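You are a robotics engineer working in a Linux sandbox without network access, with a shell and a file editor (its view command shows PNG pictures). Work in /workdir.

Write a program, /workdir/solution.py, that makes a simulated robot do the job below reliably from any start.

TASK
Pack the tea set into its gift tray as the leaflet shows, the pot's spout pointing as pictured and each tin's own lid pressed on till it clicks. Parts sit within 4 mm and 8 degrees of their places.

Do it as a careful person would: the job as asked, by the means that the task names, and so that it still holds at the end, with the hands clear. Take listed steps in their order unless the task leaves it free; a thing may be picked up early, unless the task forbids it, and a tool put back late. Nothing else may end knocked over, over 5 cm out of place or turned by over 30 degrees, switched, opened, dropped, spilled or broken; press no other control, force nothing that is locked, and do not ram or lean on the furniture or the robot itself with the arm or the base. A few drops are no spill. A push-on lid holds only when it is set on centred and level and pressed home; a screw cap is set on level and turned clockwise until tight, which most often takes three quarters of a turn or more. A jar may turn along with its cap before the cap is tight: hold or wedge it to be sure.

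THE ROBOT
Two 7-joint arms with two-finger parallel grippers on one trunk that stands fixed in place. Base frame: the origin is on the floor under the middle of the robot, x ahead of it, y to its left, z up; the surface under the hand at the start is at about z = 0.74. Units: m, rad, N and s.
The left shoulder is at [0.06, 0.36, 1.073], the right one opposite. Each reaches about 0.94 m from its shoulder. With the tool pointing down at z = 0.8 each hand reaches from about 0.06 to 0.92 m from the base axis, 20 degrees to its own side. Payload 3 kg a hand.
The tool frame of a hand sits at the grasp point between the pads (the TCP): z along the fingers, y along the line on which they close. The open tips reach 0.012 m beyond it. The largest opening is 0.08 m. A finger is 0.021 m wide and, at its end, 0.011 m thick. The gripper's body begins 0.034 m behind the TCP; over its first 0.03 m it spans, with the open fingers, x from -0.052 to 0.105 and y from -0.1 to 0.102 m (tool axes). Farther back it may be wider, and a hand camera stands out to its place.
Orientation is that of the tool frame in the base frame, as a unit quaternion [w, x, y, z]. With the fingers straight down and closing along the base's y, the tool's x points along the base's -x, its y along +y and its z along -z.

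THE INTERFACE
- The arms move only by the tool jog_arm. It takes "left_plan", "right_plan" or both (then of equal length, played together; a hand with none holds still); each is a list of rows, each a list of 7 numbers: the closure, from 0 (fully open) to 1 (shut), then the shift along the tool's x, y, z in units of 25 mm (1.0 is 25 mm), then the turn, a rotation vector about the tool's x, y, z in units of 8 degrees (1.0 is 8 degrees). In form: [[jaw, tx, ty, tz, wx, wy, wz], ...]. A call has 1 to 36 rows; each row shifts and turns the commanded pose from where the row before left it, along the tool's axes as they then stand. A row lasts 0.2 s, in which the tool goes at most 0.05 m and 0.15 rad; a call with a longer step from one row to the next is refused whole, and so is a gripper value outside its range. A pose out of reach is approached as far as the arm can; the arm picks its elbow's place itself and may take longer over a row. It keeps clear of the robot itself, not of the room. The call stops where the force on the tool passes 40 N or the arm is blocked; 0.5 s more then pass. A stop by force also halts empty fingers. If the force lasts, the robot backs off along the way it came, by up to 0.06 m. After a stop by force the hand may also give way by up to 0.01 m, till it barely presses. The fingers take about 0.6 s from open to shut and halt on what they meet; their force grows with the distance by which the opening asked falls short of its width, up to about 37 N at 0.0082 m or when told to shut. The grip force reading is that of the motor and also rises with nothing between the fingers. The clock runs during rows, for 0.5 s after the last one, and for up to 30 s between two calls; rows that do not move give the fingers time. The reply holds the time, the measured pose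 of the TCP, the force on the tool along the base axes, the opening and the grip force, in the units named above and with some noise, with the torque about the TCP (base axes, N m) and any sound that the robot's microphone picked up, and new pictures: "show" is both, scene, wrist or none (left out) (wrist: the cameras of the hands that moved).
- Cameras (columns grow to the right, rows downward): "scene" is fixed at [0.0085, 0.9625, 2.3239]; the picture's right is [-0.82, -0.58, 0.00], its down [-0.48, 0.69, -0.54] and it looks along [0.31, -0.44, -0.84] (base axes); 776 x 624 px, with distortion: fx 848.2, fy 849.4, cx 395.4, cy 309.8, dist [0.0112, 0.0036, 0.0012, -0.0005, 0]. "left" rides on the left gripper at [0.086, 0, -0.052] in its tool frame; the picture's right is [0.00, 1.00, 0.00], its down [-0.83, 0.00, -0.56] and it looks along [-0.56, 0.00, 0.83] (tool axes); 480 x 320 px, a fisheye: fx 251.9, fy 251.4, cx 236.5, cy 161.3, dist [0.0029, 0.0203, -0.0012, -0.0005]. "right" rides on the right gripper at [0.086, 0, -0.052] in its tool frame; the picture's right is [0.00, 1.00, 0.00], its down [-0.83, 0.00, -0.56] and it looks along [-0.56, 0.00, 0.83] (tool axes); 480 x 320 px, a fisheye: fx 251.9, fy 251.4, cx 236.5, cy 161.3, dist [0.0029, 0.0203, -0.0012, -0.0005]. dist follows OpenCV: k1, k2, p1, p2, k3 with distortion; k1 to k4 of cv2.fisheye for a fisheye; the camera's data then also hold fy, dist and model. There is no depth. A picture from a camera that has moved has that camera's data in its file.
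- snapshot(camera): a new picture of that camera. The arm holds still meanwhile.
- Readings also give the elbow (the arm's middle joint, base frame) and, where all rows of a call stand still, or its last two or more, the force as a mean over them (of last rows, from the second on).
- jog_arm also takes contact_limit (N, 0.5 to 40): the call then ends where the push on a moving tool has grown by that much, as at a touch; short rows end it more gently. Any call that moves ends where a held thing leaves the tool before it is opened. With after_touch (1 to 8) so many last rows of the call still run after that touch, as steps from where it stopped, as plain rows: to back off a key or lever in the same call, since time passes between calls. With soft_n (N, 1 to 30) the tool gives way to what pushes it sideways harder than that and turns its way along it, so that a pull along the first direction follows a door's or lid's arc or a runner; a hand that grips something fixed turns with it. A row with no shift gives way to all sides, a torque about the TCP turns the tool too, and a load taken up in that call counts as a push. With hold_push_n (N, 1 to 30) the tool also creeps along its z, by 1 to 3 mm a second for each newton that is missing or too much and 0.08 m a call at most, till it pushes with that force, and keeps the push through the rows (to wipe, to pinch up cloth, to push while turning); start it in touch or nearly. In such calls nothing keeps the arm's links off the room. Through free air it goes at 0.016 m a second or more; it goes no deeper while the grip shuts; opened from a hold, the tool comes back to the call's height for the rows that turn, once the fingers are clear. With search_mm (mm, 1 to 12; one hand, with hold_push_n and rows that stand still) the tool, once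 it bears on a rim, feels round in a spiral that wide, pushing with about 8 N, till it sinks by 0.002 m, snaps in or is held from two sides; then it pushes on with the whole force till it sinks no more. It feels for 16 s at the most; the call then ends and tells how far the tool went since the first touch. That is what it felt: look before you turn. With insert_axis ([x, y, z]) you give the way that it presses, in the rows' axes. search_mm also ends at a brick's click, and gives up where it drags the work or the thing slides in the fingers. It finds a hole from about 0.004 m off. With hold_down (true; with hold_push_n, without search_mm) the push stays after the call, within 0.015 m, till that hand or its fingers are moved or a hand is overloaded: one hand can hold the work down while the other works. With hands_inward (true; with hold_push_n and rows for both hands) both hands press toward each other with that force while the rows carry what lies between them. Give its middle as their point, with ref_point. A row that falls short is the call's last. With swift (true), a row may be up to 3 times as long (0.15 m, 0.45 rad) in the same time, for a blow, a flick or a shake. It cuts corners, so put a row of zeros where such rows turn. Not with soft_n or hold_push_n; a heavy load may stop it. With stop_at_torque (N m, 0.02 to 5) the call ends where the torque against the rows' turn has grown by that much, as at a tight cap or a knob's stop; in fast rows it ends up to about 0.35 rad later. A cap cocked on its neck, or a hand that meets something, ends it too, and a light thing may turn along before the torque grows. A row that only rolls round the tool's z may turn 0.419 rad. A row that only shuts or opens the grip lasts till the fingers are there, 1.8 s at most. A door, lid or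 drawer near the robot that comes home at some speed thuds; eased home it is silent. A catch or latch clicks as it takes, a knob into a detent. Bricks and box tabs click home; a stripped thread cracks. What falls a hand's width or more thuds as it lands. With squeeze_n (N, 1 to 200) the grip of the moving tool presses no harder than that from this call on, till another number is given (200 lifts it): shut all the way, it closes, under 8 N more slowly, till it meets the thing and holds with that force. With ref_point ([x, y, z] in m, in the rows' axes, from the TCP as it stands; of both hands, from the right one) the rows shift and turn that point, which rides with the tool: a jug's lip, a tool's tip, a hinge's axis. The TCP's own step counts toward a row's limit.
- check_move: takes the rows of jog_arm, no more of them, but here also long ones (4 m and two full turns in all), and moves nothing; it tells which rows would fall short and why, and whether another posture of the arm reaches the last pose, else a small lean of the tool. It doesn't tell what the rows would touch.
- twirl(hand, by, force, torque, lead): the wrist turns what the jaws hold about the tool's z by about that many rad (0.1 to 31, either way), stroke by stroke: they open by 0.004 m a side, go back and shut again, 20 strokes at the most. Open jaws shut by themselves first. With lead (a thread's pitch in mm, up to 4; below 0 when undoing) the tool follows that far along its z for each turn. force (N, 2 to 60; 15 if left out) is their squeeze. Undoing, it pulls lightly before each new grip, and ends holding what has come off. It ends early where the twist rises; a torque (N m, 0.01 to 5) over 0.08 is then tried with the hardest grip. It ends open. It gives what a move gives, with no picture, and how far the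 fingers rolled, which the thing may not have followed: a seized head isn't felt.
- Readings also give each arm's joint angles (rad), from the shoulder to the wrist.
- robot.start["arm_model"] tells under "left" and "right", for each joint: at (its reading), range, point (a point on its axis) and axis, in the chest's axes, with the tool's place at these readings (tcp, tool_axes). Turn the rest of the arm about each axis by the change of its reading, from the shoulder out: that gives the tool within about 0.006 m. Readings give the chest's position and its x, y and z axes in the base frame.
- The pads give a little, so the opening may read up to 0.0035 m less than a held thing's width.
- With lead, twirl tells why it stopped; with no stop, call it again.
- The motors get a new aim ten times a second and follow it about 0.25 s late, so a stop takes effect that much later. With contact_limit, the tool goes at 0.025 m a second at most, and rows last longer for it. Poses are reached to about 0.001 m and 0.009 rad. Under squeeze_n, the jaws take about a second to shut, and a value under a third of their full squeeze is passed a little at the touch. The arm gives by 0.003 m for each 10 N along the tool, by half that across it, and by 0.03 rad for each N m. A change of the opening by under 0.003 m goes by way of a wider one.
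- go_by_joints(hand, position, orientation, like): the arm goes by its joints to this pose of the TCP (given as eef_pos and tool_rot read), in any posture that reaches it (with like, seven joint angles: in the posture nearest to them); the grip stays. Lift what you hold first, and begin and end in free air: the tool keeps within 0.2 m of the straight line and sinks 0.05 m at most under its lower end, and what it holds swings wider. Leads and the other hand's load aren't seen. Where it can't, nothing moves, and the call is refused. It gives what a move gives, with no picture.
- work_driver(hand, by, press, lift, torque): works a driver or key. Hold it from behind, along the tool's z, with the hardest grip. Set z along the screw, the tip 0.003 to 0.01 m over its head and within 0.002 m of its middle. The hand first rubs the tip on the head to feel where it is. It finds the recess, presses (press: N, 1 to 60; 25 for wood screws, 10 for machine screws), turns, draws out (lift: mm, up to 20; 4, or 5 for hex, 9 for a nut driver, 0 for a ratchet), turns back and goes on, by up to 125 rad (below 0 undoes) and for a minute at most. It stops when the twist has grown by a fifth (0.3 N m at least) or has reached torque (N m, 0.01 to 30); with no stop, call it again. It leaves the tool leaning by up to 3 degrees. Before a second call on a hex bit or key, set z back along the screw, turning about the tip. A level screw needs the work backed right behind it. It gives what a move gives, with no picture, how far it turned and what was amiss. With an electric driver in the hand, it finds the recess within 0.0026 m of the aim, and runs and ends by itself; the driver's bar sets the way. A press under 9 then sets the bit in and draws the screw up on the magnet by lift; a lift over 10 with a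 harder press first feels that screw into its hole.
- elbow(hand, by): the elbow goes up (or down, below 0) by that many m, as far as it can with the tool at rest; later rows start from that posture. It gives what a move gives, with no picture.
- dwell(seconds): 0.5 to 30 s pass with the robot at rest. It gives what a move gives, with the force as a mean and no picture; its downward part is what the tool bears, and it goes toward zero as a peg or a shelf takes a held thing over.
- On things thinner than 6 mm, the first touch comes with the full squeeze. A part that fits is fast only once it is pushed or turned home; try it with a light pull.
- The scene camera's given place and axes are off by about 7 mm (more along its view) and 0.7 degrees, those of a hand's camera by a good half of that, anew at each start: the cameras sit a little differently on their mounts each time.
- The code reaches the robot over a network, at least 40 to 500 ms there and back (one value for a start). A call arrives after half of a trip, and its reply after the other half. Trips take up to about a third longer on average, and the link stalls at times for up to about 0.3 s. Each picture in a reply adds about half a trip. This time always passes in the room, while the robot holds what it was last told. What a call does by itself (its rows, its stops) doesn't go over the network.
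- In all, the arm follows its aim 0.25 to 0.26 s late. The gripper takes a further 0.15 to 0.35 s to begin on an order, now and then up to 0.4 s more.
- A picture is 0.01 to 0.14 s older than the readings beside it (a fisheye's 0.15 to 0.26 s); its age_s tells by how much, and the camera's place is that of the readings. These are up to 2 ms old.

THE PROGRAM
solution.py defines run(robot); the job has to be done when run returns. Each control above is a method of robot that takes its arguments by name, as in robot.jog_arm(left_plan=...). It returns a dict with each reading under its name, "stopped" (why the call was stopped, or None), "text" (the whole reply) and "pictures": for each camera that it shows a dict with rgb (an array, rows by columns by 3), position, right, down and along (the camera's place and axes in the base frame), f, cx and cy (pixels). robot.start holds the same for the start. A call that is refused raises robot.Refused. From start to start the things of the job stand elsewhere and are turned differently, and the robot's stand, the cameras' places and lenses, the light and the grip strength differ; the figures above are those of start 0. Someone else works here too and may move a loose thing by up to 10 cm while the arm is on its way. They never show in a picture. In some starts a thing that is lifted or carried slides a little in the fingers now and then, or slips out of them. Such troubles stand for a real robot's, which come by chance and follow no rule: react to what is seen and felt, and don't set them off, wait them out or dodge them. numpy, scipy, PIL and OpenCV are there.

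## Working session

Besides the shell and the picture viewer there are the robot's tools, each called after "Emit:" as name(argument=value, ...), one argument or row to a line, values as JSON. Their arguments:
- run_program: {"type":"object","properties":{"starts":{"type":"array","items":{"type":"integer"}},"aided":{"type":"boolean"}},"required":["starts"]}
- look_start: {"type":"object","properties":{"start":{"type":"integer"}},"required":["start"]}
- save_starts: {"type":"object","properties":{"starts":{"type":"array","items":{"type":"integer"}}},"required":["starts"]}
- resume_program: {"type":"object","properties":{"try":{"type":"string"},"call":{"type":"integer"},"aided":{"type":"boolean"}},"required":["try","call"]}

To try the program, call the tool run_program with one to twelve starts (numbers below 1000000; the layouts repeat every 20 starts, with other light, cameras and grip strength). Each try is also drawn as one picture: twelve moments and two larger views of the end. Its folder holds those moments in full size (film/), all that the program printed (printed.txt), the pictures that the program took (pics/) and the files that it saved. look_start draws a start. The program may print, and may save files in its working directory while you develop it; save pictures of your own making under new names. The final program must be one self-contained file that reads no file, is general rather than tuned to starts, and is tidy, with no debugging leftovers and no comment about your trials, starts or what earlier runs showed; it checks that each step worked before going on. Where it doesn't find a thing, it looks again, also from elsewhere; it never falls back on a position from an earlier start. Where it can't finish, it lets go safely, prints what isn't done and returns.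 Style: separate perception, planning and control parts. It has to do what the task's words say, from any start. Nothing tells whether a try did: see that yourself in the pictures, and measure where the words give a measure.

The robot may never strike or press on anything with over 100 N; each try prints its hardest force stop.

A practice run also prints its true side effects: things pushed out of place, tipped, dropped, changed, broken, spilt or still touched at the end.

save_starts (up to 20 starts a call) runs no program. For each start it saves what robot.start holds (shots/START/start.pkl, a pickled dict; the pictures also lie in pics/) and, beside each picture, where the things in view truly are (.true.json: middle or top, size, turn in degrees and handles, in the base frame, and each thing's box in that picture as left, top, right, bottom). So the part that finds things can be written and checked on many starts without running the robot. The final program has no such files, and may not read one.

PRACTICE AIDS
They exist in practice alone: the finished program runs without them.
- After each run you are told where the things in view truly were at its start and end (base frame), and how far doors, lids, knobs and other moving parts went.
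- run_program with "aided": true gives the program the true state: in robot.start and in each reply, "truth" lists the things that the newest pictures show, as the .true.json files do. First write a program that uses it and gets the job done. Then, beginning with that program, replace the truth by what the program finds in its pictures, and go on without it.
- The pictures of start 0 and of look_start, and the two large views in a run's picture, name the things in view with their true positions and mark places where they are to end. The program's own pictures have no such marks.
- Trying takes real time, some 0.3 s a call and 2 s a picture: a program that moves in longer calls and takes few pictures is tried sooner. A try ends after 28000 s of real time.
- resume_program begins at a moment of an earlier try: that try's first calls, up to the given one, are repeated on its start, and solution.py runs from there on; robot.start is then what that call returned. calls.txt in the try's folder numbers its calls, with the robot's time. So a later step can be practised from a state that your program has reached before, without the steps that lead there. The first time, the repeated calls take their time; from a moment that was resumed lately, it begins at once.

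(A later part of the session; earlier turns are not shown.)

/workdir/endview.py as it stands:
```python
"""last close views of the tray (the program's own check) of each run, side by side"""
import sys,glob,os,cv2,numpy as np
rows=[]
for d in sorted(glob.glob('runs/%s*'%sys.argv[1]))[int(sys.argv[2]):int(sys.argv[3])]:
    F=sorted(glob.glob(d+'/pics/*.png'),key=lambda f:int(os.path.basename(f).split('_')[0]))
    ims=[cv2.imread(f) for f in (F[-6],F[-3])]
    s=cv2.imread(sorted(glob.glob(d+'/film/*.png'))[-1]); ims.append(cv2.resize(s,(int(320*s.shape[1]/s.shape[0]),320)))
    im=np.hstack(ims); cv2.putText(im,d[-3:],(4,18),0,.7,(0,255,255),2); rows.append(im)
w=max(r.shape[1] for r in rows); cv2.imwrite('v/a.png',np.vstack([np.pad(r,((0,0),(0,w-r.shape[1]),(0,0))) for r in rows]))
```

Emit:
run_program(
  starts=[720,721,722,723,724,725,726,727,728,729],
  aided=false,
)

```text
start 720: the program ran to its end; ended at 1258 s after 820 calls; force stops 0; side effects: none; picture: runs/029_start720/film.png
truly, at the start (base frame, m): green tasting cup middle [0.704, 0.416, 0.769], turned -173.0 degrees; white tasting cup middle [0.407, 0.551, 0.769], turned -54.0 degrees; blue tasting cup middle [0.661, 0.514, 0.769], turned -26.0 degrees; blue tasting cup middle [0.502, 0.552, 0.769], turned 169.0 degrees; white tasting cup middle [0.446, 0.452, 0.769], turned 158.0 degrees; green tasting cup middle [0.529, 0.406, 0.769], turned 156.0 degrees; small clay pot middle [0.396, -0.211, 0.774], turned 50.0 degrees; small clay pot lid middle [0.709, 0.204, 0.764], turned -5.0 degrees; cream sharing jug middle [0.749, 0.534, 0.766], turned -127.0 degrees; small red tin middle [0.753, -0.211, 0.759], turned 91.0 degrees; small green tin middle [0.694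, -0.114, 0.774], turned 150.0 degrees; small black tin middle [0.543, -0.283, 0.762], turned -68.0 degrees; bamboo leaf scoop middle [0.688, 0.111, 0.759], turned -91.0 degrees; clay tortoise middle [0.516, 0.484, 0.768], turned 176.0 degrees; red tin lid middle [0.675, -0.036, 0.759], turned -147.0 degrees; green tin lid middle [0.64, -0.194, 0.759], turned 29.0 degrees
truly, at the end (base frame, m): green tasting cup middle [0.425, 0.011, 0.776], turned 170.0 degrees; white tasting cup middle [0.425, 0.242, 0.776], turned -58.0 degrees; blue tasting cup middle [0.424, 0.184, 0.776], turned -26.0 degrees; blue tasting cup middle [0.425, 0.127, 0.776], turned -171.0 degrees; white tasting cup middle [0.425, 0.068, 0.776], turned -157.0 degrees; green tasting cup middle [0.426, 0.299, 0.776], turned 155.0 degrees; small clay pot middle [0.551, 0.269, 0.781], turned -90.0 degrees; small clay pot lid middle [0.55, 0.268, 0.808], turned -6.0 degrees; cream sharing jug middle [0.559, 0.177, 0.785], turned -88.0 degrees; small red tin middle [0.558, 0.112, 0.781], turned -90.0 degrees; small green tin middle [0.559, 0.062, 0.781], turned 89.0 degrees; small black tin middle [0.56, 0.01, 0.781], turned -92.0 degrees; bamboo leaf scoop middle [0.489, 0.056, 0.772], turned -90.0 degrees; clay tortoise middle [0.49, 0.167, 0.775], turned -90.0 degrees; red tin lid middle [0.558, 0.112, 0.802], turned -147.0 degrees; green tin lid middle [0.559, 0.062, 0.802], turned 30.0 degrees
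Setback: the part has left the fingers
Setback: the part has left the fingers
Setback: the part has left the fingers
Setback: the part has left the fingers
The tea set is packed.

start 721: the program ran to its end; ended at 1241 s after 697 calls; force stops 0; side effects: none; picture: runs/029_start721/film.png
truly, at the start (base frame, m): green tasting cup middle [0.508, 0.236, 0.769], turned 104.0 degrees; white tasting cup middle [0.414, 0.351, 0.769], turned -170.0 degrees; blue tasting cup middle [0.663, 0.094, 0.769], turned -136.0 degrees; blue tasting cup middle [0.735, 0.411, 0.758], turned -86.0 degrees; white tasting cup middle [0.391, 0.254, 0.769], turned -80.0 degrees; green tasting cup middle [0.578, 0.257, 0.769], turned -88.0 degrees; small clay pot middle [0.421, -0.264, 0.774], turned 160.0 degrees; small clay pot lid middle [0.709, -0.136, 0.764], turned -78.0 degrees; cream sharing jug middle [0.653, 0.254, 0.778], turned 81.0 degrees; small red tin middle [0.568, -0.284, 0.774], turned -105.0 degrees; small green tin middle [0.691, -0.254, 0.774], turned -11.0 degrees; small black tin middle [0.687, -0.429, 0.767], turned -95.0 degrees; bamboo leaf scoop middle [0.696, -0.039, 0.759], turned -117.0 degrees; clay tortoise middle [0.7, 0.328, 0.768], turned -111.0 degrees; red tin lid middle [0.663, -0.359, 0.759], turned 146.0 degrees; green tin lid middle [0.543, -0.42, 0.753], turned 130.0 degrees
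truly, at the end (base frame, m): green tasting cup middle [0.426, -0.141, 0.776], turned 105.0 degrees; white tasting cup middle [0.425, -0.082, 0.776], turned -169.0 degrees; blue tasting cup middle [0.425, 0.034, 0.776], turned -135.0 degrees; blue tasting cup middle [0.426, -0.024, 0.776], turned -33.0 degrees; white tasting cup middle [0.424, 0.093, 0.776], turned -69.0 degrees; green tasting cup middle [0.423, 0.15, 0.776], turned -88.0 degrees; small clay pot middle [0.549, 0.119, 0.781], turned -90.0 degrees; small clay pot lid middle [0.548, 0.119, 0.808], turned -78.0 degrees; cream sharing jug middle [0.559, 0.026, 0.785], turned -88.0 degrees; small red tin middle [0.56, -0.037, 0.781], turned -90.0 degrees; small green tin middle [0.56, -0.089, 0.781], turned -88.0 degrees; small black tin middle [0.559, -0.142, 0.781], turned -88.0 degrees; bamboo leaf scoop middle [0.488, -0.093, 0.772], turned -90.0 degrees; clay tortoise middle [0.488, 0.017, 0.775], turned -89.0 degrees; red tin lid middle [0.56, -0.037, 0.802], turned 138.0 degrees; green tin lid middle [0.56, -0.089, 0.802], turned -172.0 degrees
Setback: the part has left the fingers
Setback: the part has left the fingers
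Setback: the part has left the fingers
The tea set is packed.

start 722: the program ran to its end; ended at 1035 s after 589 calls; force stops 0; side effects: none; picture: runs/029_start722/film.png
truly, at the start (base frame, m): green tasting cup middle [0.556, 0.457, 0.769], turned 117.0 degrees; white tasting cup middle [0.305, 0.579, 0.769], turned 87.0 degrees; blue tasting cup middle [0.485, 0.533, 0.769], turned -96.0 degrees; blue tasting cup middle [0.389, 0.597, 0.769], turned 14.0 degrees; white tasting cup middle [0.32, 0.512, 0.769], turned 84.0 degrees; green tasting cup middle [0.636, 0.542, 0.757], turned 130.0 degrees; small clay pot middle [0.328, -0.111, 0.774], turned 169.0 degrees; small clay pot lid middle [0.61, 0.195, 0.764], turned 9.0 degrees; cream sharing jug middle [0.56, 0.56, 0.778], turned -90.0 degrees; small red tin middle [0.421, -0.11, 0.774], turned -114.0 degrees; small green tin middle [0.49, -0.132, 0.774], turned -6.0 degrees; small black tin middle [0.482, -0.247, 0.759], turned 1.0 degrees; bamboo leaf scoop middle [0.56, 0.205, 0.759], turned -90.0 degrees; clay tortoise middle [0.542, 0.34, 0.768], turned -166.0 degrees; red tin lid middle [0.413, -0.21, 0.757], turned -170.0 degrees; green tin lid middle [0.569, -0.161, 0.759], turned -46.0 degrees
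truly, at the end (base frame, m): green tasting cup middle [0.325, 0.35, 0.776], turned 117.0 degrees; white tasting cup middle [0.326, 0.118, 0.776], turned 86.0 degrees; blue tasting cup middle [0.325, 0.234, 0.776], turned -116.0 degrees; blue tasting cup middle [0.324, 0.176, 0.776], turned 13.0 degrees; white tasting cup middle [0.325, 0.292, 0.776], turned -36.0 degrees; green tasting cup middle [0.326, 0.061, 0.776], turned 131.0 degrees; small clay pot middle [0.45, 0.321, 0.781], turned -89.0 degrees; small clay pot lid middle [0.45, 0.321, 0.808], turned 9.0 degrees; cream sharing jug middle [0.459, 0.227, 0.785], turned -88.0 degrees; small red tin middle [0.46, 0.164, 0.781], turned -90.0 degrees; small green tin middle [0.459, 0.111, 0.781], turned -89.0 degrees; bamboo leaf scoop middle [0.39, 0.106, 0.772], turned -90.0 degrees; clay tortoise middle [0.387, 0.217, 0.775], turned -90.0 degrees; red tin lid middle [0.46, 0.164, 0.802], turned -139.0 degrees; green tin lid middle [0.459, 0.111, 0.802], turned -46.0 degrees
The tea set is packed.

start 723: the program ran to its end; ended at 3203 s after 1941 calls; force stops 0; side effects: none; picture: runs/029_start723/film.png
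truly, at the start (base frame, m): green tasting cup middle [0.397, 0.287, 0.769], turned -99.0 degrees; white tasting cup middle [0.269, 0.444, 0.769], turned -132.0 degrees; blue tasting cup middle [0.53, 0.333, 0.769], turned 130.0 degrees; blue tasting cup middle [0.445, 0.373, 0.769], turned 179.0 degrees; white tasting cup middle [0.315, 0.333, 0.769], turned -90.0 degrees; green tasting cup middle [0.513, 0.41, 0.769], turned -90.0 degrees; small clay pot middle [0.341, -0.385, 0.766], turned 31.0 degrees; small clay pot lid middle [0.576, -0.125, 0.764], turned -74.0 degrees; cream sharing jug middle [0.608, 0.386, 0.778], turned -159.0 degrees; small red tin middle [0.559, -0.028, 0.774], turned 97.0 degrees; small green tin middle [0.492, -0.379, 0.762], turned -146.0 degrees; small black tin middle [0.348, -0.257, 0.774], turned -81.0 degrees; bamboo leaf scoop middle [0.579, 0.083, 0.759], turned 44.0 degrees; clay tortoise middle [0.594, 0.238, 0.768], turned 171.0 degrees; red tin lid middle [0.571, -0.283, 0.759], turned 8.0 degrees; green tin lid middle [0.585, -0.207, 0.759], turned -53.0 degrees
truly, at the end (base frame, m): blue napkin middle [0.382, -0.567, 0.754]
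Setback: the part has left the fingers
Setback: the tortoise may no longer be where it was
Setback: things have been moved
Setback: the part has left the fingers
Setback: the part has left the fingers
Setback: the part has left the fingers
Setback: the cup 5 (white) is nowhere to be seen
Setback: the cup 5 (white) is nowhere to be seen
Setback: the cup 5 (white) is nowhere to be seen
Setback: the cup 5 (white) is nowhere to be seen
Setback: the cup 5 (white) is nowhere to be seen
Setback: the cup 5 (white) is nowhere to be seen
Setback: the cup 5 (white) is nowhere to be seen
Setback: the cup 5 (white) is nowhere to be seen
Not packed: cup 5 (white)

start 724: the program ran to its end; ended at 916 s after 566 calls; force stops 0; side effects: none; picture: runs/029_start724/film.png
truly, at the start (base frame, m): green tasting cup middle [0.599, 0.493, 0.769], turned -35.0 degrees; white tasting cup middle [0.424, 0.593, 0.769], turned -176.0 degrees; blue tasting cup middle [0.729, 0.425, 0.769], turned -175.0 degrees; blue tasting cup middle [0.512, 0.56, 0.769], turned 57.0 degrees; white tasting cup middle [0.519, 0.441, 0.769], turned 66.0 degrees; green tasting cup middle [0.685, 0.584, 0.769], turned 155.0 degrees; small clay pot middle [0.522, -0.144, 0.774], turned 0.0 degrees; small clay pot lid middle [0.759, 0.075, 0.764], turned -42.0 degrees; cream sharing jug middle [0.761, 0.526, 0.778], turned -145.0 degrees; small red tin middle [0.526, -0.225, 0.762], turned 92.0 degrees; small green tin middle [0.748, 0.005, 0.774], turned 101.0 degrees; small black tin middle [0.609, -0.082, 0.774], turned -104.0 degrees; bamboo leaf scoop middle [0.717, 0.213, 0.759], turned -99.0 degrees; clay tortoise middle [0.746, 0.341, 0.768], turned -69.0 degrees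; red tin lid middle [0.687, -0.24, 0.747], turned -143.0 degrees; green tin lid middle [0.618, -0.239, 0.747], turned -88.0 degrees
truly, at the end (base frame, m): green tasting cup middle [0.475, 0.35, 0.776], turned -35.0 degrees; white tasting cup middle [0.476, 0.119, 0.776], turned -176.0 degrees; blue tasting cup middle [0.475, 0.176, 0.776], turned -175.0 degrees; blue tasting cup middle [0.475, 0.234, 0.776], turned 57.0 degrees; white tasting cup middle [0.475, 0.293, 0.776], turned 66.0 degrees; green tasting cup middle [0.476, 0.06, 0.776], turned 155.0 degrees; small clay pot middle [0.6, 0.32, 0.781], turned -90.0 degrees; small clay pot lid middle [0.6, 0.32, 0.808], turned -42.0 degrees; cream sharing jug middle [0.608, 0.228, 0.785], turned -92.0 degrees; small red tin middle [0.61, 0.163, 0.781], turned 89.0 degrees; small green tin middle [0.609, 0.111, 0.781], turned 90.0 degrees; bamboo leaf scoop middle [0.54, 0.107, 0.772], turned -90.0 degrees; clay tortoise middle [0.539, 0.216, 0.775], turned -90.0 degrees; red tin lid middle [0.61, 0.163, 0.802], turned -142.0 degrees; green tin lid middle [0.609, 0.111, 0.802], turned -85.0 degrees
Setback: things have been moved
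The tea set is packed.

start 725: the program ran to its end; ended at 1116 s after 622 calls; force stops 0; side effects: none; picture: runs/029_start725/film.png
truly, at the start (base frame, m): green tasting cup middle [0.447, 0.533, 0.769], turned -90.0 degrees; white tasting cup middle [0.338, 0.609, 0.769], turned 87.0 degrees; blue tasting cup middle [0.487, 0.621, 0.769], turned -23.0 degrees; blue tasting cup middle [0.705, 0.578, 0.757], turned 98.0 degrees; white tasting cup middle [0.365, 0.533, 0.769], turned -90.0 degrees; green tasting cup middle [0.595, 0.494, 0.769], turned -18.0 degrees; small clay pot middle [0.326, -0.102, 0.774], turned 102.0 degrees; small clay pot lid middle [0.486, -0.152, 0.764], turned 144.0 degrees; cream sharing jug middle [0.612, 0.64, 0.778], turned 22.0 degrees; small red tin middle [0.632, 0.0, 0.774], turned 46.0 degrees; small green tin middle [0.596, -0.087, 0.774], turned 98.0 degrees; small black tin middle [0.644, 0.161, 0.774], turned -70.0 degrees; bamboo leaf scoop middle [0.647, 0.275, 0.759], turned -112.0 degrees; clay tortoise middle [0.66, 0.502, 0.768], turned -176.0 degrees; red tin lid middle [0.647, -0.147, 0.759], turned 111.0 degrees; green tin lid middle [0.431, -0.078, 0.759], turned 81.0 degrees
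truly, at the end (base frame, m): green tasting cup middle [0.375, 0.111, 0.776], turned -90.0 degrees; white tasting cup middle [0.373, 0.168, 0.776], turned 84.0 degrees; blue tasting cup middle [0.376, 0.284, 0.776], turned -23.0 degrees; blue tasting cup middle [0.375, 0.225, 0.776], turned 97.0 degrees; white tasting cup middle [0.375, 0.342, 0.776], turned -90.0 degrees; green tasting cup middle [0.374, 0.4, 0.776], turned -19.0 degrees; small clay pot middle [0.501, 0.37, 0.781], turned -93.0 degrees; small clay pot lid middle [0.501, 0.369, 0.808], turned 141.0 degrees; cream sharing jug middle [0.508, 0.276, 0.785], turned -90.0 degrees; small red tin middle [0.509, 0.212, 0.781], turned 90.0 degrees; small green tin middle [0.51, 0.161, 0.781], turned 91.0 degrees; small black tin middle [0.509, 0.11, 0.781], turned -93.0 degrees; bamboo leaf scoop middle [0.441, 0.157, 0.772], turned -90.0 degrees; clay tortoise middle [0.439, 0.266, 0.775], turned -90.0 degrees; red tin lid middle [0.509, 0.212, 0.802], turned 111.0 degrees; green tin lid middle [0.51, 0.161, 0.802], turned 80.0 degrees
Setback: the part has left the fingers
Setback: the cup 5 (white) may no longer be where it was
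Setback: things have been moved
The tea set is packed.

start 726: the program ran to its end; ended at 1109 s after 586 calls; force stops 0; side effects: none; picture: runs/029_start726/film.png
truly, at the start (base frame, m): green tasting cup middle [0.422, 0.447, 0.769], turned -3.0 degrees; white tasting cup middle [0.518, 0.464, 0.769], turned 90.0 degrees; blue tasting cup middle [0.704, 0.576, 0.757], turned -117.0 degrees; blue tasting cup middle [0.324, 0.575, 0.769], turned -83.0 degrees; white tasting cup middle [0.326, 0.485, 0.769], turned 24.0 degrees; green tasting cup middle [0.609, 0.558, 0.769], turned -98.0 degrees; small clay pot middle [0.351, -0.082, 0.774], turned -152.0 degrees; small clay pot lid middle [0.637, 0.013, 0.764], turned -128.0 degrees; cream sharing jug middle [0.608, 0.329, 0.778], turned 124.0 degrees; small red tin middle [0.46, -0.086, 0.774], turned -135.0 degrees; small green tin middle [0.589, -0.056, 0.774], turned -82.0 degrees; small black tin middle [0.659, -0.116, 0.774], turned -9.0 degrees; bamboo leaf scoop middle [0.636, 0.156, 0.759], turned -95.0 degrees; clay tortoise middle [0.633, 0.442, 0.768], turned -32.0 degrees; red tin lid middle [0.46, -0.213, 0.755], turned -125.0 degrees; green tin lid middle [0.53, -0.14, 0.759], turned 90.0 degrees
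truly, at the end (base frame, m): green tasting cup middle [0.377, 0.35, 0.776], turned -4.0 degrees; white tasting cup middle [0.375, 0.292, 0.776], turned 89.0 degrees; blue tasting cup middle [0.374, 0.177, 0.776], turned -117.0 degrees; blue tasting cup middle [0.375, 0.234, 0.776], turned -84.0 degrees; white tasting cup middle [0.376, 0.119, 0.776], turned -58.0 degrees; green tasting cup middle [0.375, 0.061, 0.776], turned -97.0 degrees; small clay pot middle [0.501, 0.321, 0.781], turned -90.0 degrees; small clay pot lid middle [0.501, 0.319, 0.808], turned -128.0 degrees; cream sharing jug middle [0.509, 0.228, 0.785], turned -87.0 degrees; small red tin middle [0.51, 0.164, 0.781], turned -90.0 degrees; small green tin middle [0.51, 0.112, 0.781], turned -91.0 degrees; small black tin middle [0.51, 0.06, 0.781], turned -93.0 degrees; bamboo leaf scoop middle [0.439, 0.107, 0.772], turned -90.0 degrees; clay tortoise middle [0.439, 0.216, 0.775], turned -89.0 degrees; red tin lid middle [0.51, 0.164, 0.802], turned -133.0 degrees; green tin lid middle [0.51, 0.112, 0.802], turned 89.0 degrees
The tea set is packed.

start 727: the program ran to its end; ended at 1096 s after 620 calls; force stops 0; side effects: none; picture: runs/029_start727/film.png
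truly, at the start (base frame, m): green tasting cup middle [0.447, 0.333, 0.769], turned -90.0 degrees; white tasting cup middle [0.336, 0.455, 0.769], turned 140.0 degrees; blue tasting cup middle [0.663, 0.45, 0.769], turned 169.0 degrees; blue tasting cup middle [0.607, 0.318, 0.769], turned -16.0 degrees; white tasting cup middle [0.323, 0.284, 0.769], turned 176.0 degrees; green tasting cup middle [0.483, 0.403, 0.769], turned -149.0 degrees; small clay pot middle [0.414, -0.319, 0.774], turned -53.0 degrees; small clay pot lid middle [0.644, -0.102, 0.764], turned -10.0 degrees; cream sharing jug middle [0.554, 0.406, 0.778], turned 88.0 degrees; small red tin middle [0.504, -0.244, 0.774], turned 79.0 degrees; small green tin middle [0.685, -0.3, 0.762], turned 82.0 degrees; small black tin middle [0.632, -0.386, 0.762], turned -45.0 degrees; bamboo leaf scoop middle [0.605, 0.095, 0.759], turned 101.0 degrees; clay tortoise middle [0.332, 0.369, 0.768], turned -30.0 degrees; red tin lid middle [0.609, -0.283, 0.759], turned -88.0 degrees; green tin lid middle [0.438, -0.197, 0.759], turned -90.0 degrees
truly, at the end (base frame, m): green tasting cup middle [0.376, 0.2, 0.776], turned -90.0 degrees; white tasting cup middle [0.375, -0.032, 0.776], turned 71.0 degrees; blue tasting cup middle [0.376, 0.027, 0.776], turned 169.0 degrees; blue tasting cup middle [0.375, 0.083, 0.776], turned -16.0 degrees; white tasting cup middle [0.375, 0.142, 0.776], turned 136.0 degrees; green tasting cup middle [0.376, -0.09, 0.776], turned -149.0 degrees; small clay pot middle [0.502, 0.17, 0.781], turned -90.0 degrees; small clay pot lid middle [0.502, 0.17, 0.808], turned -10.0 degrees; cream sharing jug middle [0.509, 0.076, 0.785], turned -88.0 degrees; small red tin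 middle [0.509, 0.014, 0.781], turned 88.0 degrees; small green tin middle [0.51, -0.04, 0.781], turned 90.0 degrees; small black tin middle [0.51, -0.092, 0.781], turned -90.0 degrees; bamboo leaf scoop middle [0.439, -0.043, 0.772], turned 90.0 degrees; clay tortoise middle [0.438, 0.066, 0.775], turned -90.0 degrees; red tin lid middle [0.509, 0.014, 0.802], turned -87.0 degrees; green tin lid middle [0.51, -0.04, 0.802], turned -90.0 degrees
Setback: the part has left the fingers
Setback: the part has left the fingers
The tea set is packed.

start 728: the program ran to its end; ended at 935 s after 539 calls; force stops 0; side effects: none; picture: runs/029_start728/film.png
truly, at the start (base frame, m): green tasting cup middle [0.601, 0.229, 0.769], turned 179.0 degrees; white tasting cup middle [0.515, 0.365, 0.769], turned -90.0 degrees; blue tasting cup middle [0.666, 0.337, 0.769], turned 29.0 degrees; blue tasting cup middle [0.58, 0.402, 0.769], turned 12.0 degrees; white tasting cup middle [0.5, 0.293, 0.769], turned 102.0 degrees; green tasting cup middle [0.76, 0.346, 0.769], turned 83.0 degrees; small clay pot middle [0.477, -0.361, 0.774], turned 120.0 degrees; small clay pot lid middle [0.676, -0.25, 0.764], turned 119.0 degrees; cream sharing jug middle [0.787, 0.265, 0.778], turned -168.0 degrees; small red tin middle [0.812, -0.364, 0.774], turned 60.0 degrees; small green tin middle [0.797, -0.25, 0.774], turned 150.0 degrees; small black tin middle [0.685, -0.319, 0.774], turned 170.0 degrees; bamboo leaf scoop middle [0.776, -0.008, 0.759], turned 86.0 degrees; clay tortoise middle [0.594, 0.299, 0.768], turned 141.0 degrees; red tin lid middle [0.704, -0.388, 0.759], turned 150.0 degrees; green tin lid middle [0.587, -0.434, 0.747],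 turned 33.0 degrees
truly, at the end (base frame, m): green tasting cup middle [0.526, -0.14, 0.776], turned 178.0 degrees; white tasting cup middle [0.525, -0.082, 0.776], turned -90.0 degrees; blue tasting cup middle [0.525, 0.033, 0.776], turned 29.0 degrees; blue tasting cup middle [0.526, -0.025, 0.776], turned 11.0 degrees; white tasting cup middle [0.525, 0.093, 0.776], turned 101.0 degrees; green tasting cup middle [0.525, 0.149, 0.776], turned 83.0 degrees; small clay pot middle [0.65, 0.122, 0.781], turned -88.0 degrees; small clay pot lid middle [0.651, 0.122, 0.808], turned 119.0 degrees; cream sharing jug middle [0.659, 0.027, 0.785], turned -91.0 degrees; small red tin middle [0.66, -0.036, 0.781], turned 92.0 degrees; small green tin middle [0.658, -0.089, 0.781], turned 89.0 degrees; small black tin middle [0.66, -0.141, 0.781], turned 88.0 degrees; bamboo leaf scoop middle [0.589, -0.093, 0.772], turned 90.0 degrees; clay tortoise middle [0.588, 0.017, 0.775], turned -90.0 degrees; red tin lid middle [0.66, -0.036, 0.802], turned 151.0 degrees; green tin lid middle [0.658, -0.089, 0.802], turned 23.0 degrees
Setback: the part has left the fingers
The tea set is packed.

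start 729: the program ran to its end; ended at 1477 s after 802 calls; force stops 0; side effects: none; picture: runs/029_start729/film.png
truly, at the start (base frame, m): green tasting cup middle [0.378, 0.29, 0.769], turned 88.0 degrees; white tasting cup middle [0.326, 0.452, 0.769], turned 23.0 degrees; blue tasting cup middle [0.652, 0.447, 0.757], turned 110.0 degrees; blue tasting cup middle [0.471, 0.36, 0.769], turned -38.0 degrees; white tasting cup middle [0.326, 0.364, 0.769], turned -174.0 degrees; green tasting cup middle [0.553, 0.287, 0.769], turned -81.0 degrees; small clay pot middle [0.34, -0.218, 0.774], turned -89.0 degrees; small clay pot lid middle [0.609, -0.062, 0.764], turned 176.0 degrees; cream sharing jug middle [0.577, 0.383, 0.778], turned 52.0 degrees; small red tin middle [0.518, -0.219, 0.774], turned -157.0 degrees; small green tin middle [0.412, -0.405, 0.759], turned 3.0 degrees; small black tin middle [0.271, -0.281, 0.774], turned 48.0 degrees; bamboo leaf scoop middle [0.543, -0.048, 0.759], turned 81.0 degrees; clay tortoise middle [0.475, 0.436, 0.768], turned 69.0 degrees; red tin lid middle [0.354, -0.336, 0.759], turned 87.0 degrees; green tin lid middle [0.562, -0.352, 0.759], turned -172.0 degrees
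truly, at the end (base frame, m): green tasting cup middle [0.326, -0.089, 0.776], turned 89.0 degrees; white tasting cup middle [0.325, -0.033, 0.776], turned -50.0 degrees; blue tasting cup middle [0.325, 0.027, 0.776], turned -59.0 degrees; blue tasting cup middle [0.326, 0.086, 0.776], turned -38.0 degrees; white tasting cup middle [0.325, 0.142, 0.776], turned 126.0 degrees; green tasting cup middle [0.326, 0.2, 0.776], turned -109.0 degrees; small clay pot middle [0.452, 0.171, 0.781], turned -91.0 degrees; small clay pot lid middle [0.452, 0.171, 0.808], turned 176.0 degrees; cream sharing jug middle [0.458, 0.077, 0.785], turned -91.0 degrees; small red tin middle [0.459, 0.013, 0.781], turned -92.0 degrees; small green tin middle [0.459, -0.04, 0.781], turned -89.0 degrees; small black tin middle [0.459, -0.09, 0.781], turned -92.0 degrees; bamboo leaf scoop middle [0.39, -0.044, 0.772], turned 90.0 degrees; clay tortoise middle [0.388, 0.067, 0.775], turned -90.0 degrees; red tin lid middle [0.459, 0.013, 0.802], turned 107.0 degrees; green tin lid middle [0.459, -0.04, 0.802], turned -173.0 degrees
Setback: the black tin is turned otherwise than it seemed
Setback: the cup 1 (green) may no longer be where it was
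Setback: things have been moved
Setback: the part has left the fingers
The tea set is packed.
```

```bash
cd /workdir && cmp solution.py final_v4.py && echo "solution = v4"; python endview.py 029 0 5 && cp v/a.png v/e1.png && python endview.py 029 5 10 && cp v/a.png v/e2.png; ls runs/029_start723/pics | wc -l
```

```text
solution = v4
1112
```

View /workdir/v/e1.png

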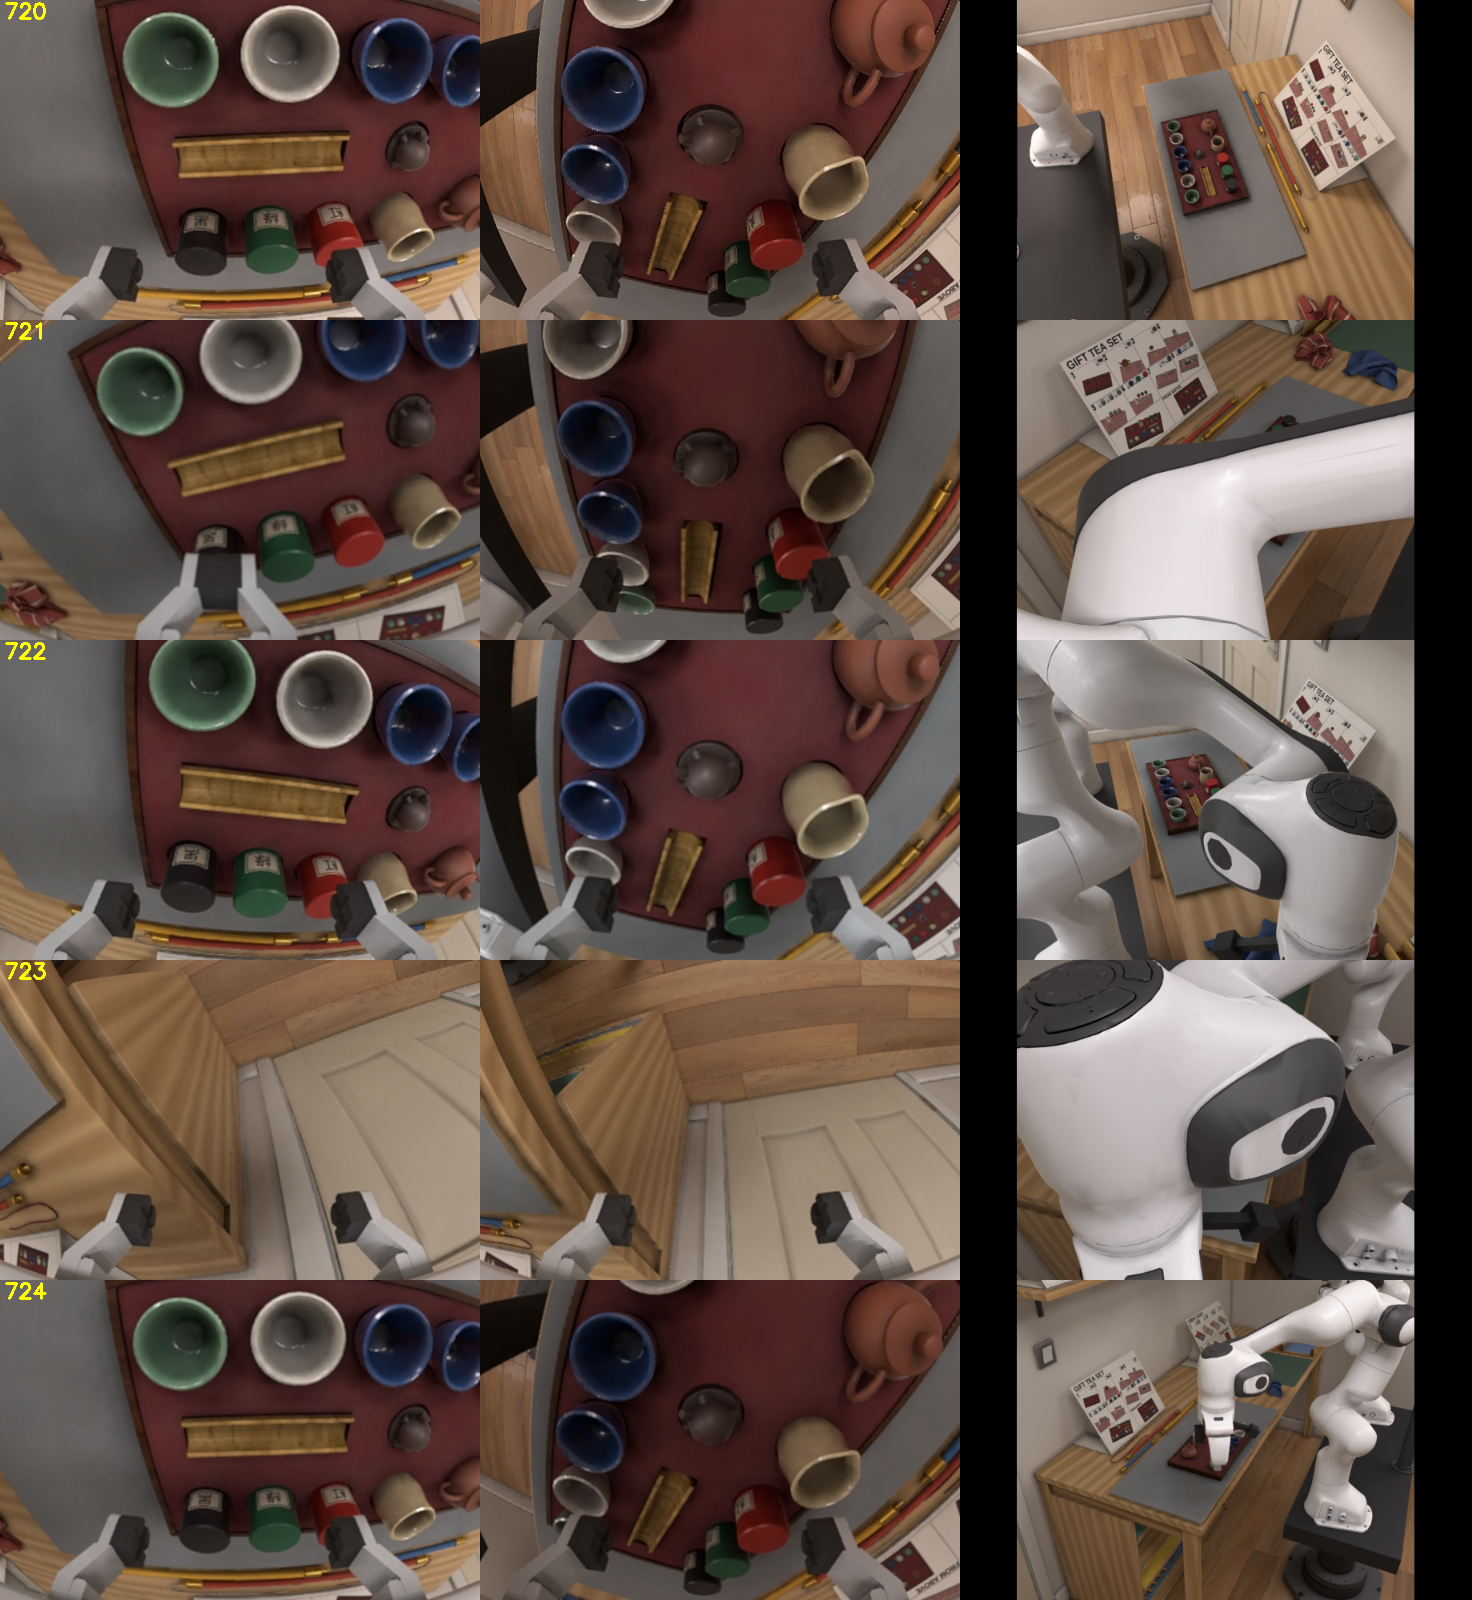

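View /workdir/v/e2.png

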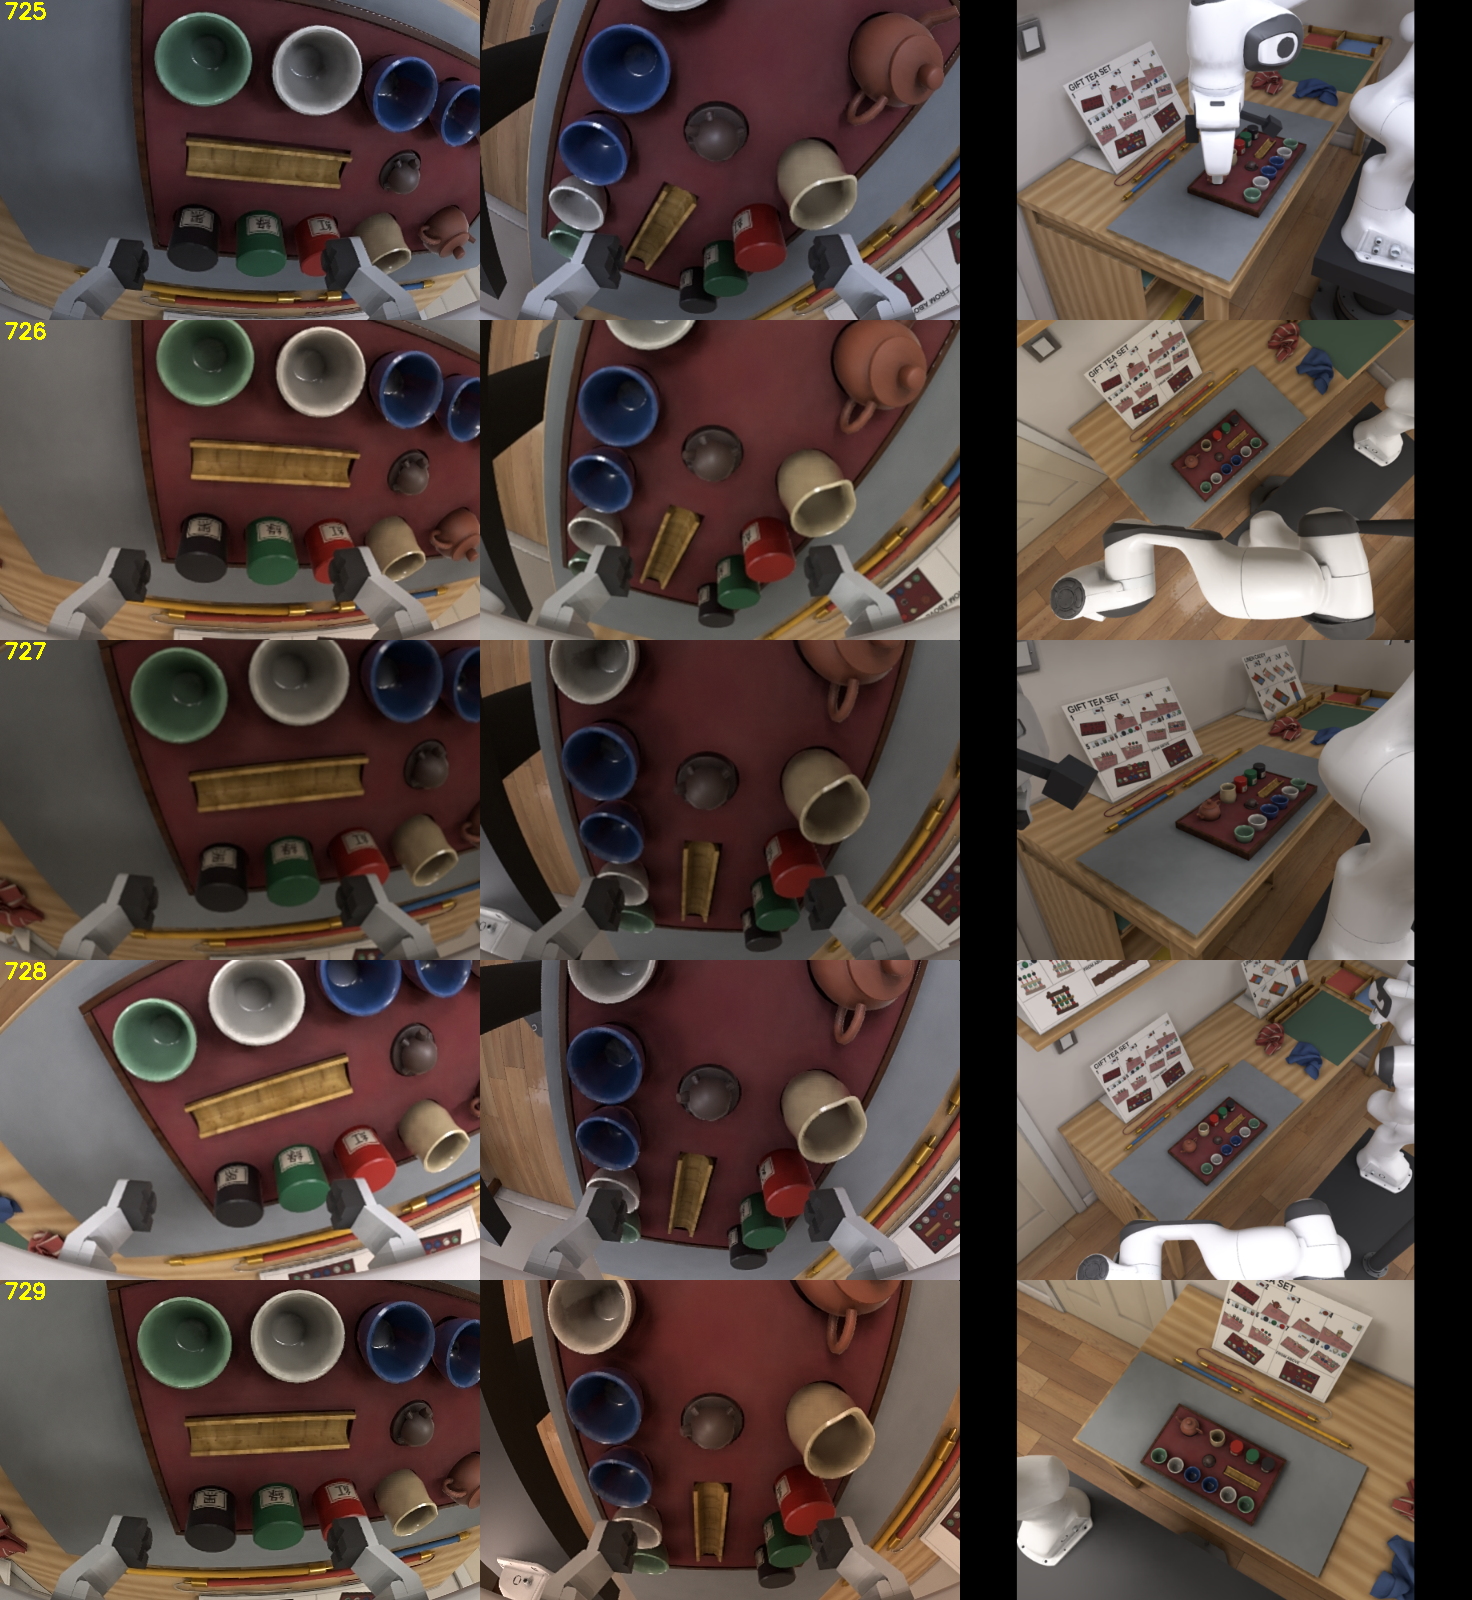

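View /workdir/runs/029_start723/film.png

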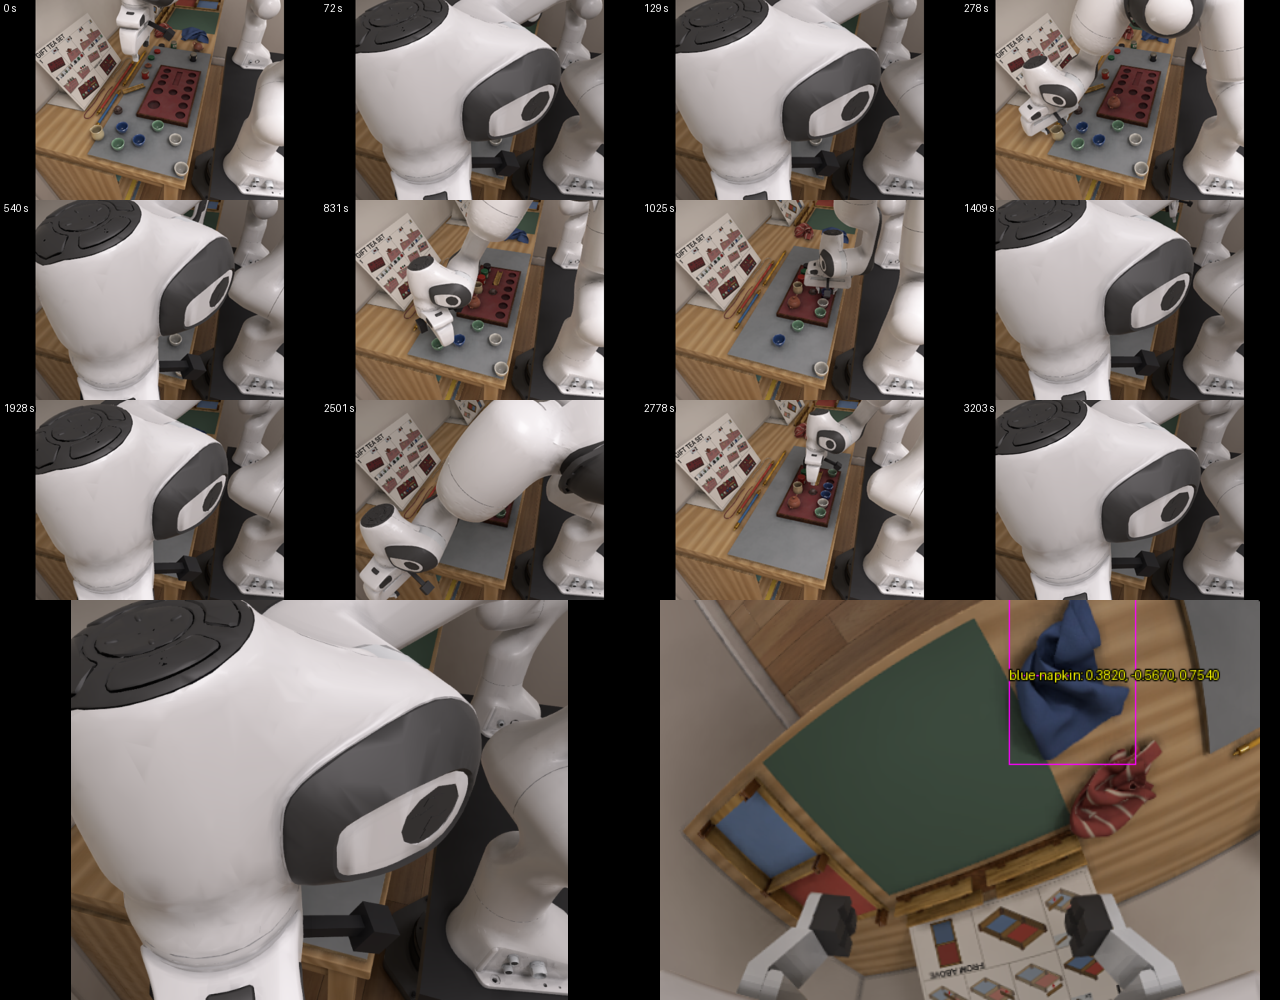

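```bash
cd /workdir; cmp solution.py final_v4.py && echo same; ls runs | tail -15; ls runs/029_start723; cat runs/029_start723/printed.txt | head -80; ls runs/029_start723/pics | wc -l
```

```text
same
027_start737
027_start738
027_start739
028_start751
028_start756
029_start720
029_start721
029_start722
029_start723
029_start724
029_start725
029_start726
029_start727
029_start728
029_start729
calls.txt
film
film.png
pics
printed.txt
solution.py
Setback: the part has left the fingers
Setback: the tortoise may no longer be where it was
Setback: things have been moved
Setback: the part has left the fingers
Setback: the part has left the fingers
Setback: the part has left the fingers
Setback: the cup 5 (white) is nowhere to be seen
Setback: the cup 5 (white) is nowhere to be seen
Setback: the cup 5 (white) is nowhere to be seen
Setback: the cup 5 (white) is nowhere to be seen
Setback: the cup 5 (white) is nowhere to be seen
Setback: the cup 5 (white) is nowhere to be seen
Setback: the cup 5 (white) is nowhere to be seen
Setback: the cup 5 (white) is nowhere to be seen
Not packed: cup 5 (white)
1112
```

```bash
cd /workdir; cat a109.py; echo ------; cat a113.py; echo -----; wc -l solution.py; wc -l runs/029_start723/calls.txt; head -5 runs/029_start723/calls.txt
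```

```text
from ul import *
import sys
U=URun(sys.argv[1])
C=[l.split() for l in open(f'runs/{sys.argv[1]}/calls.txt')]
S=[i+1 for i,c in enumerate(C) if c[3]=='snapshot']
print(len(S),len(U.calls))
prev=0
for i,c in enumerate(S):
    p=json.load(open(U.files[i]))
    a,t=U.aim(i)
    seq=' '.join({'jog_arm':'j','check_move':'c','snapshot':'S','elbow':'E','go_by_joints':'G'}[x[3]]+x[1] for x in C[prev:c])
    if int(sys.argv[2])<=i<int(sys.argv[3]): print(i,U.calls[i],'call',c,U.hands[i][0],a.round(3),round(t,3),np.round(p['position'],3),seq)
    prev=c
------
from ul import *
import sys
U=URun(sys.argv[1]); I=list(map(int,sys.argv[2:]))
for i in I:
    v=U.view(i); t=v.tool; print(i,t[:3,3].round(4),'lean %.1f'%(180-tilt_of(t)),'y-heading %.1f'%heading_of(t[:3,1]))
ims=[cv2.imread(U.files[i][:-4]+'png') for i in I]
ims=[np.clip(i*1.4,0,255).astype(np.uint8) for i in ims]
while len(ims)%3: ims.append(ims[0]*0)
cv2.imwrite('/workdir/v/a.png',np.vstack([np.hstack(ims[k:k+3]) for k in range(0,len(ims),3)]))
-----
2652 solution.py
1941 runs/029_start723/calls.txt
1 4.7 s jog_arm
2 5.1 s check_move
3 7.0 s jog_arm
4 7.3 s snapshot
5 7.9 s check_move
```

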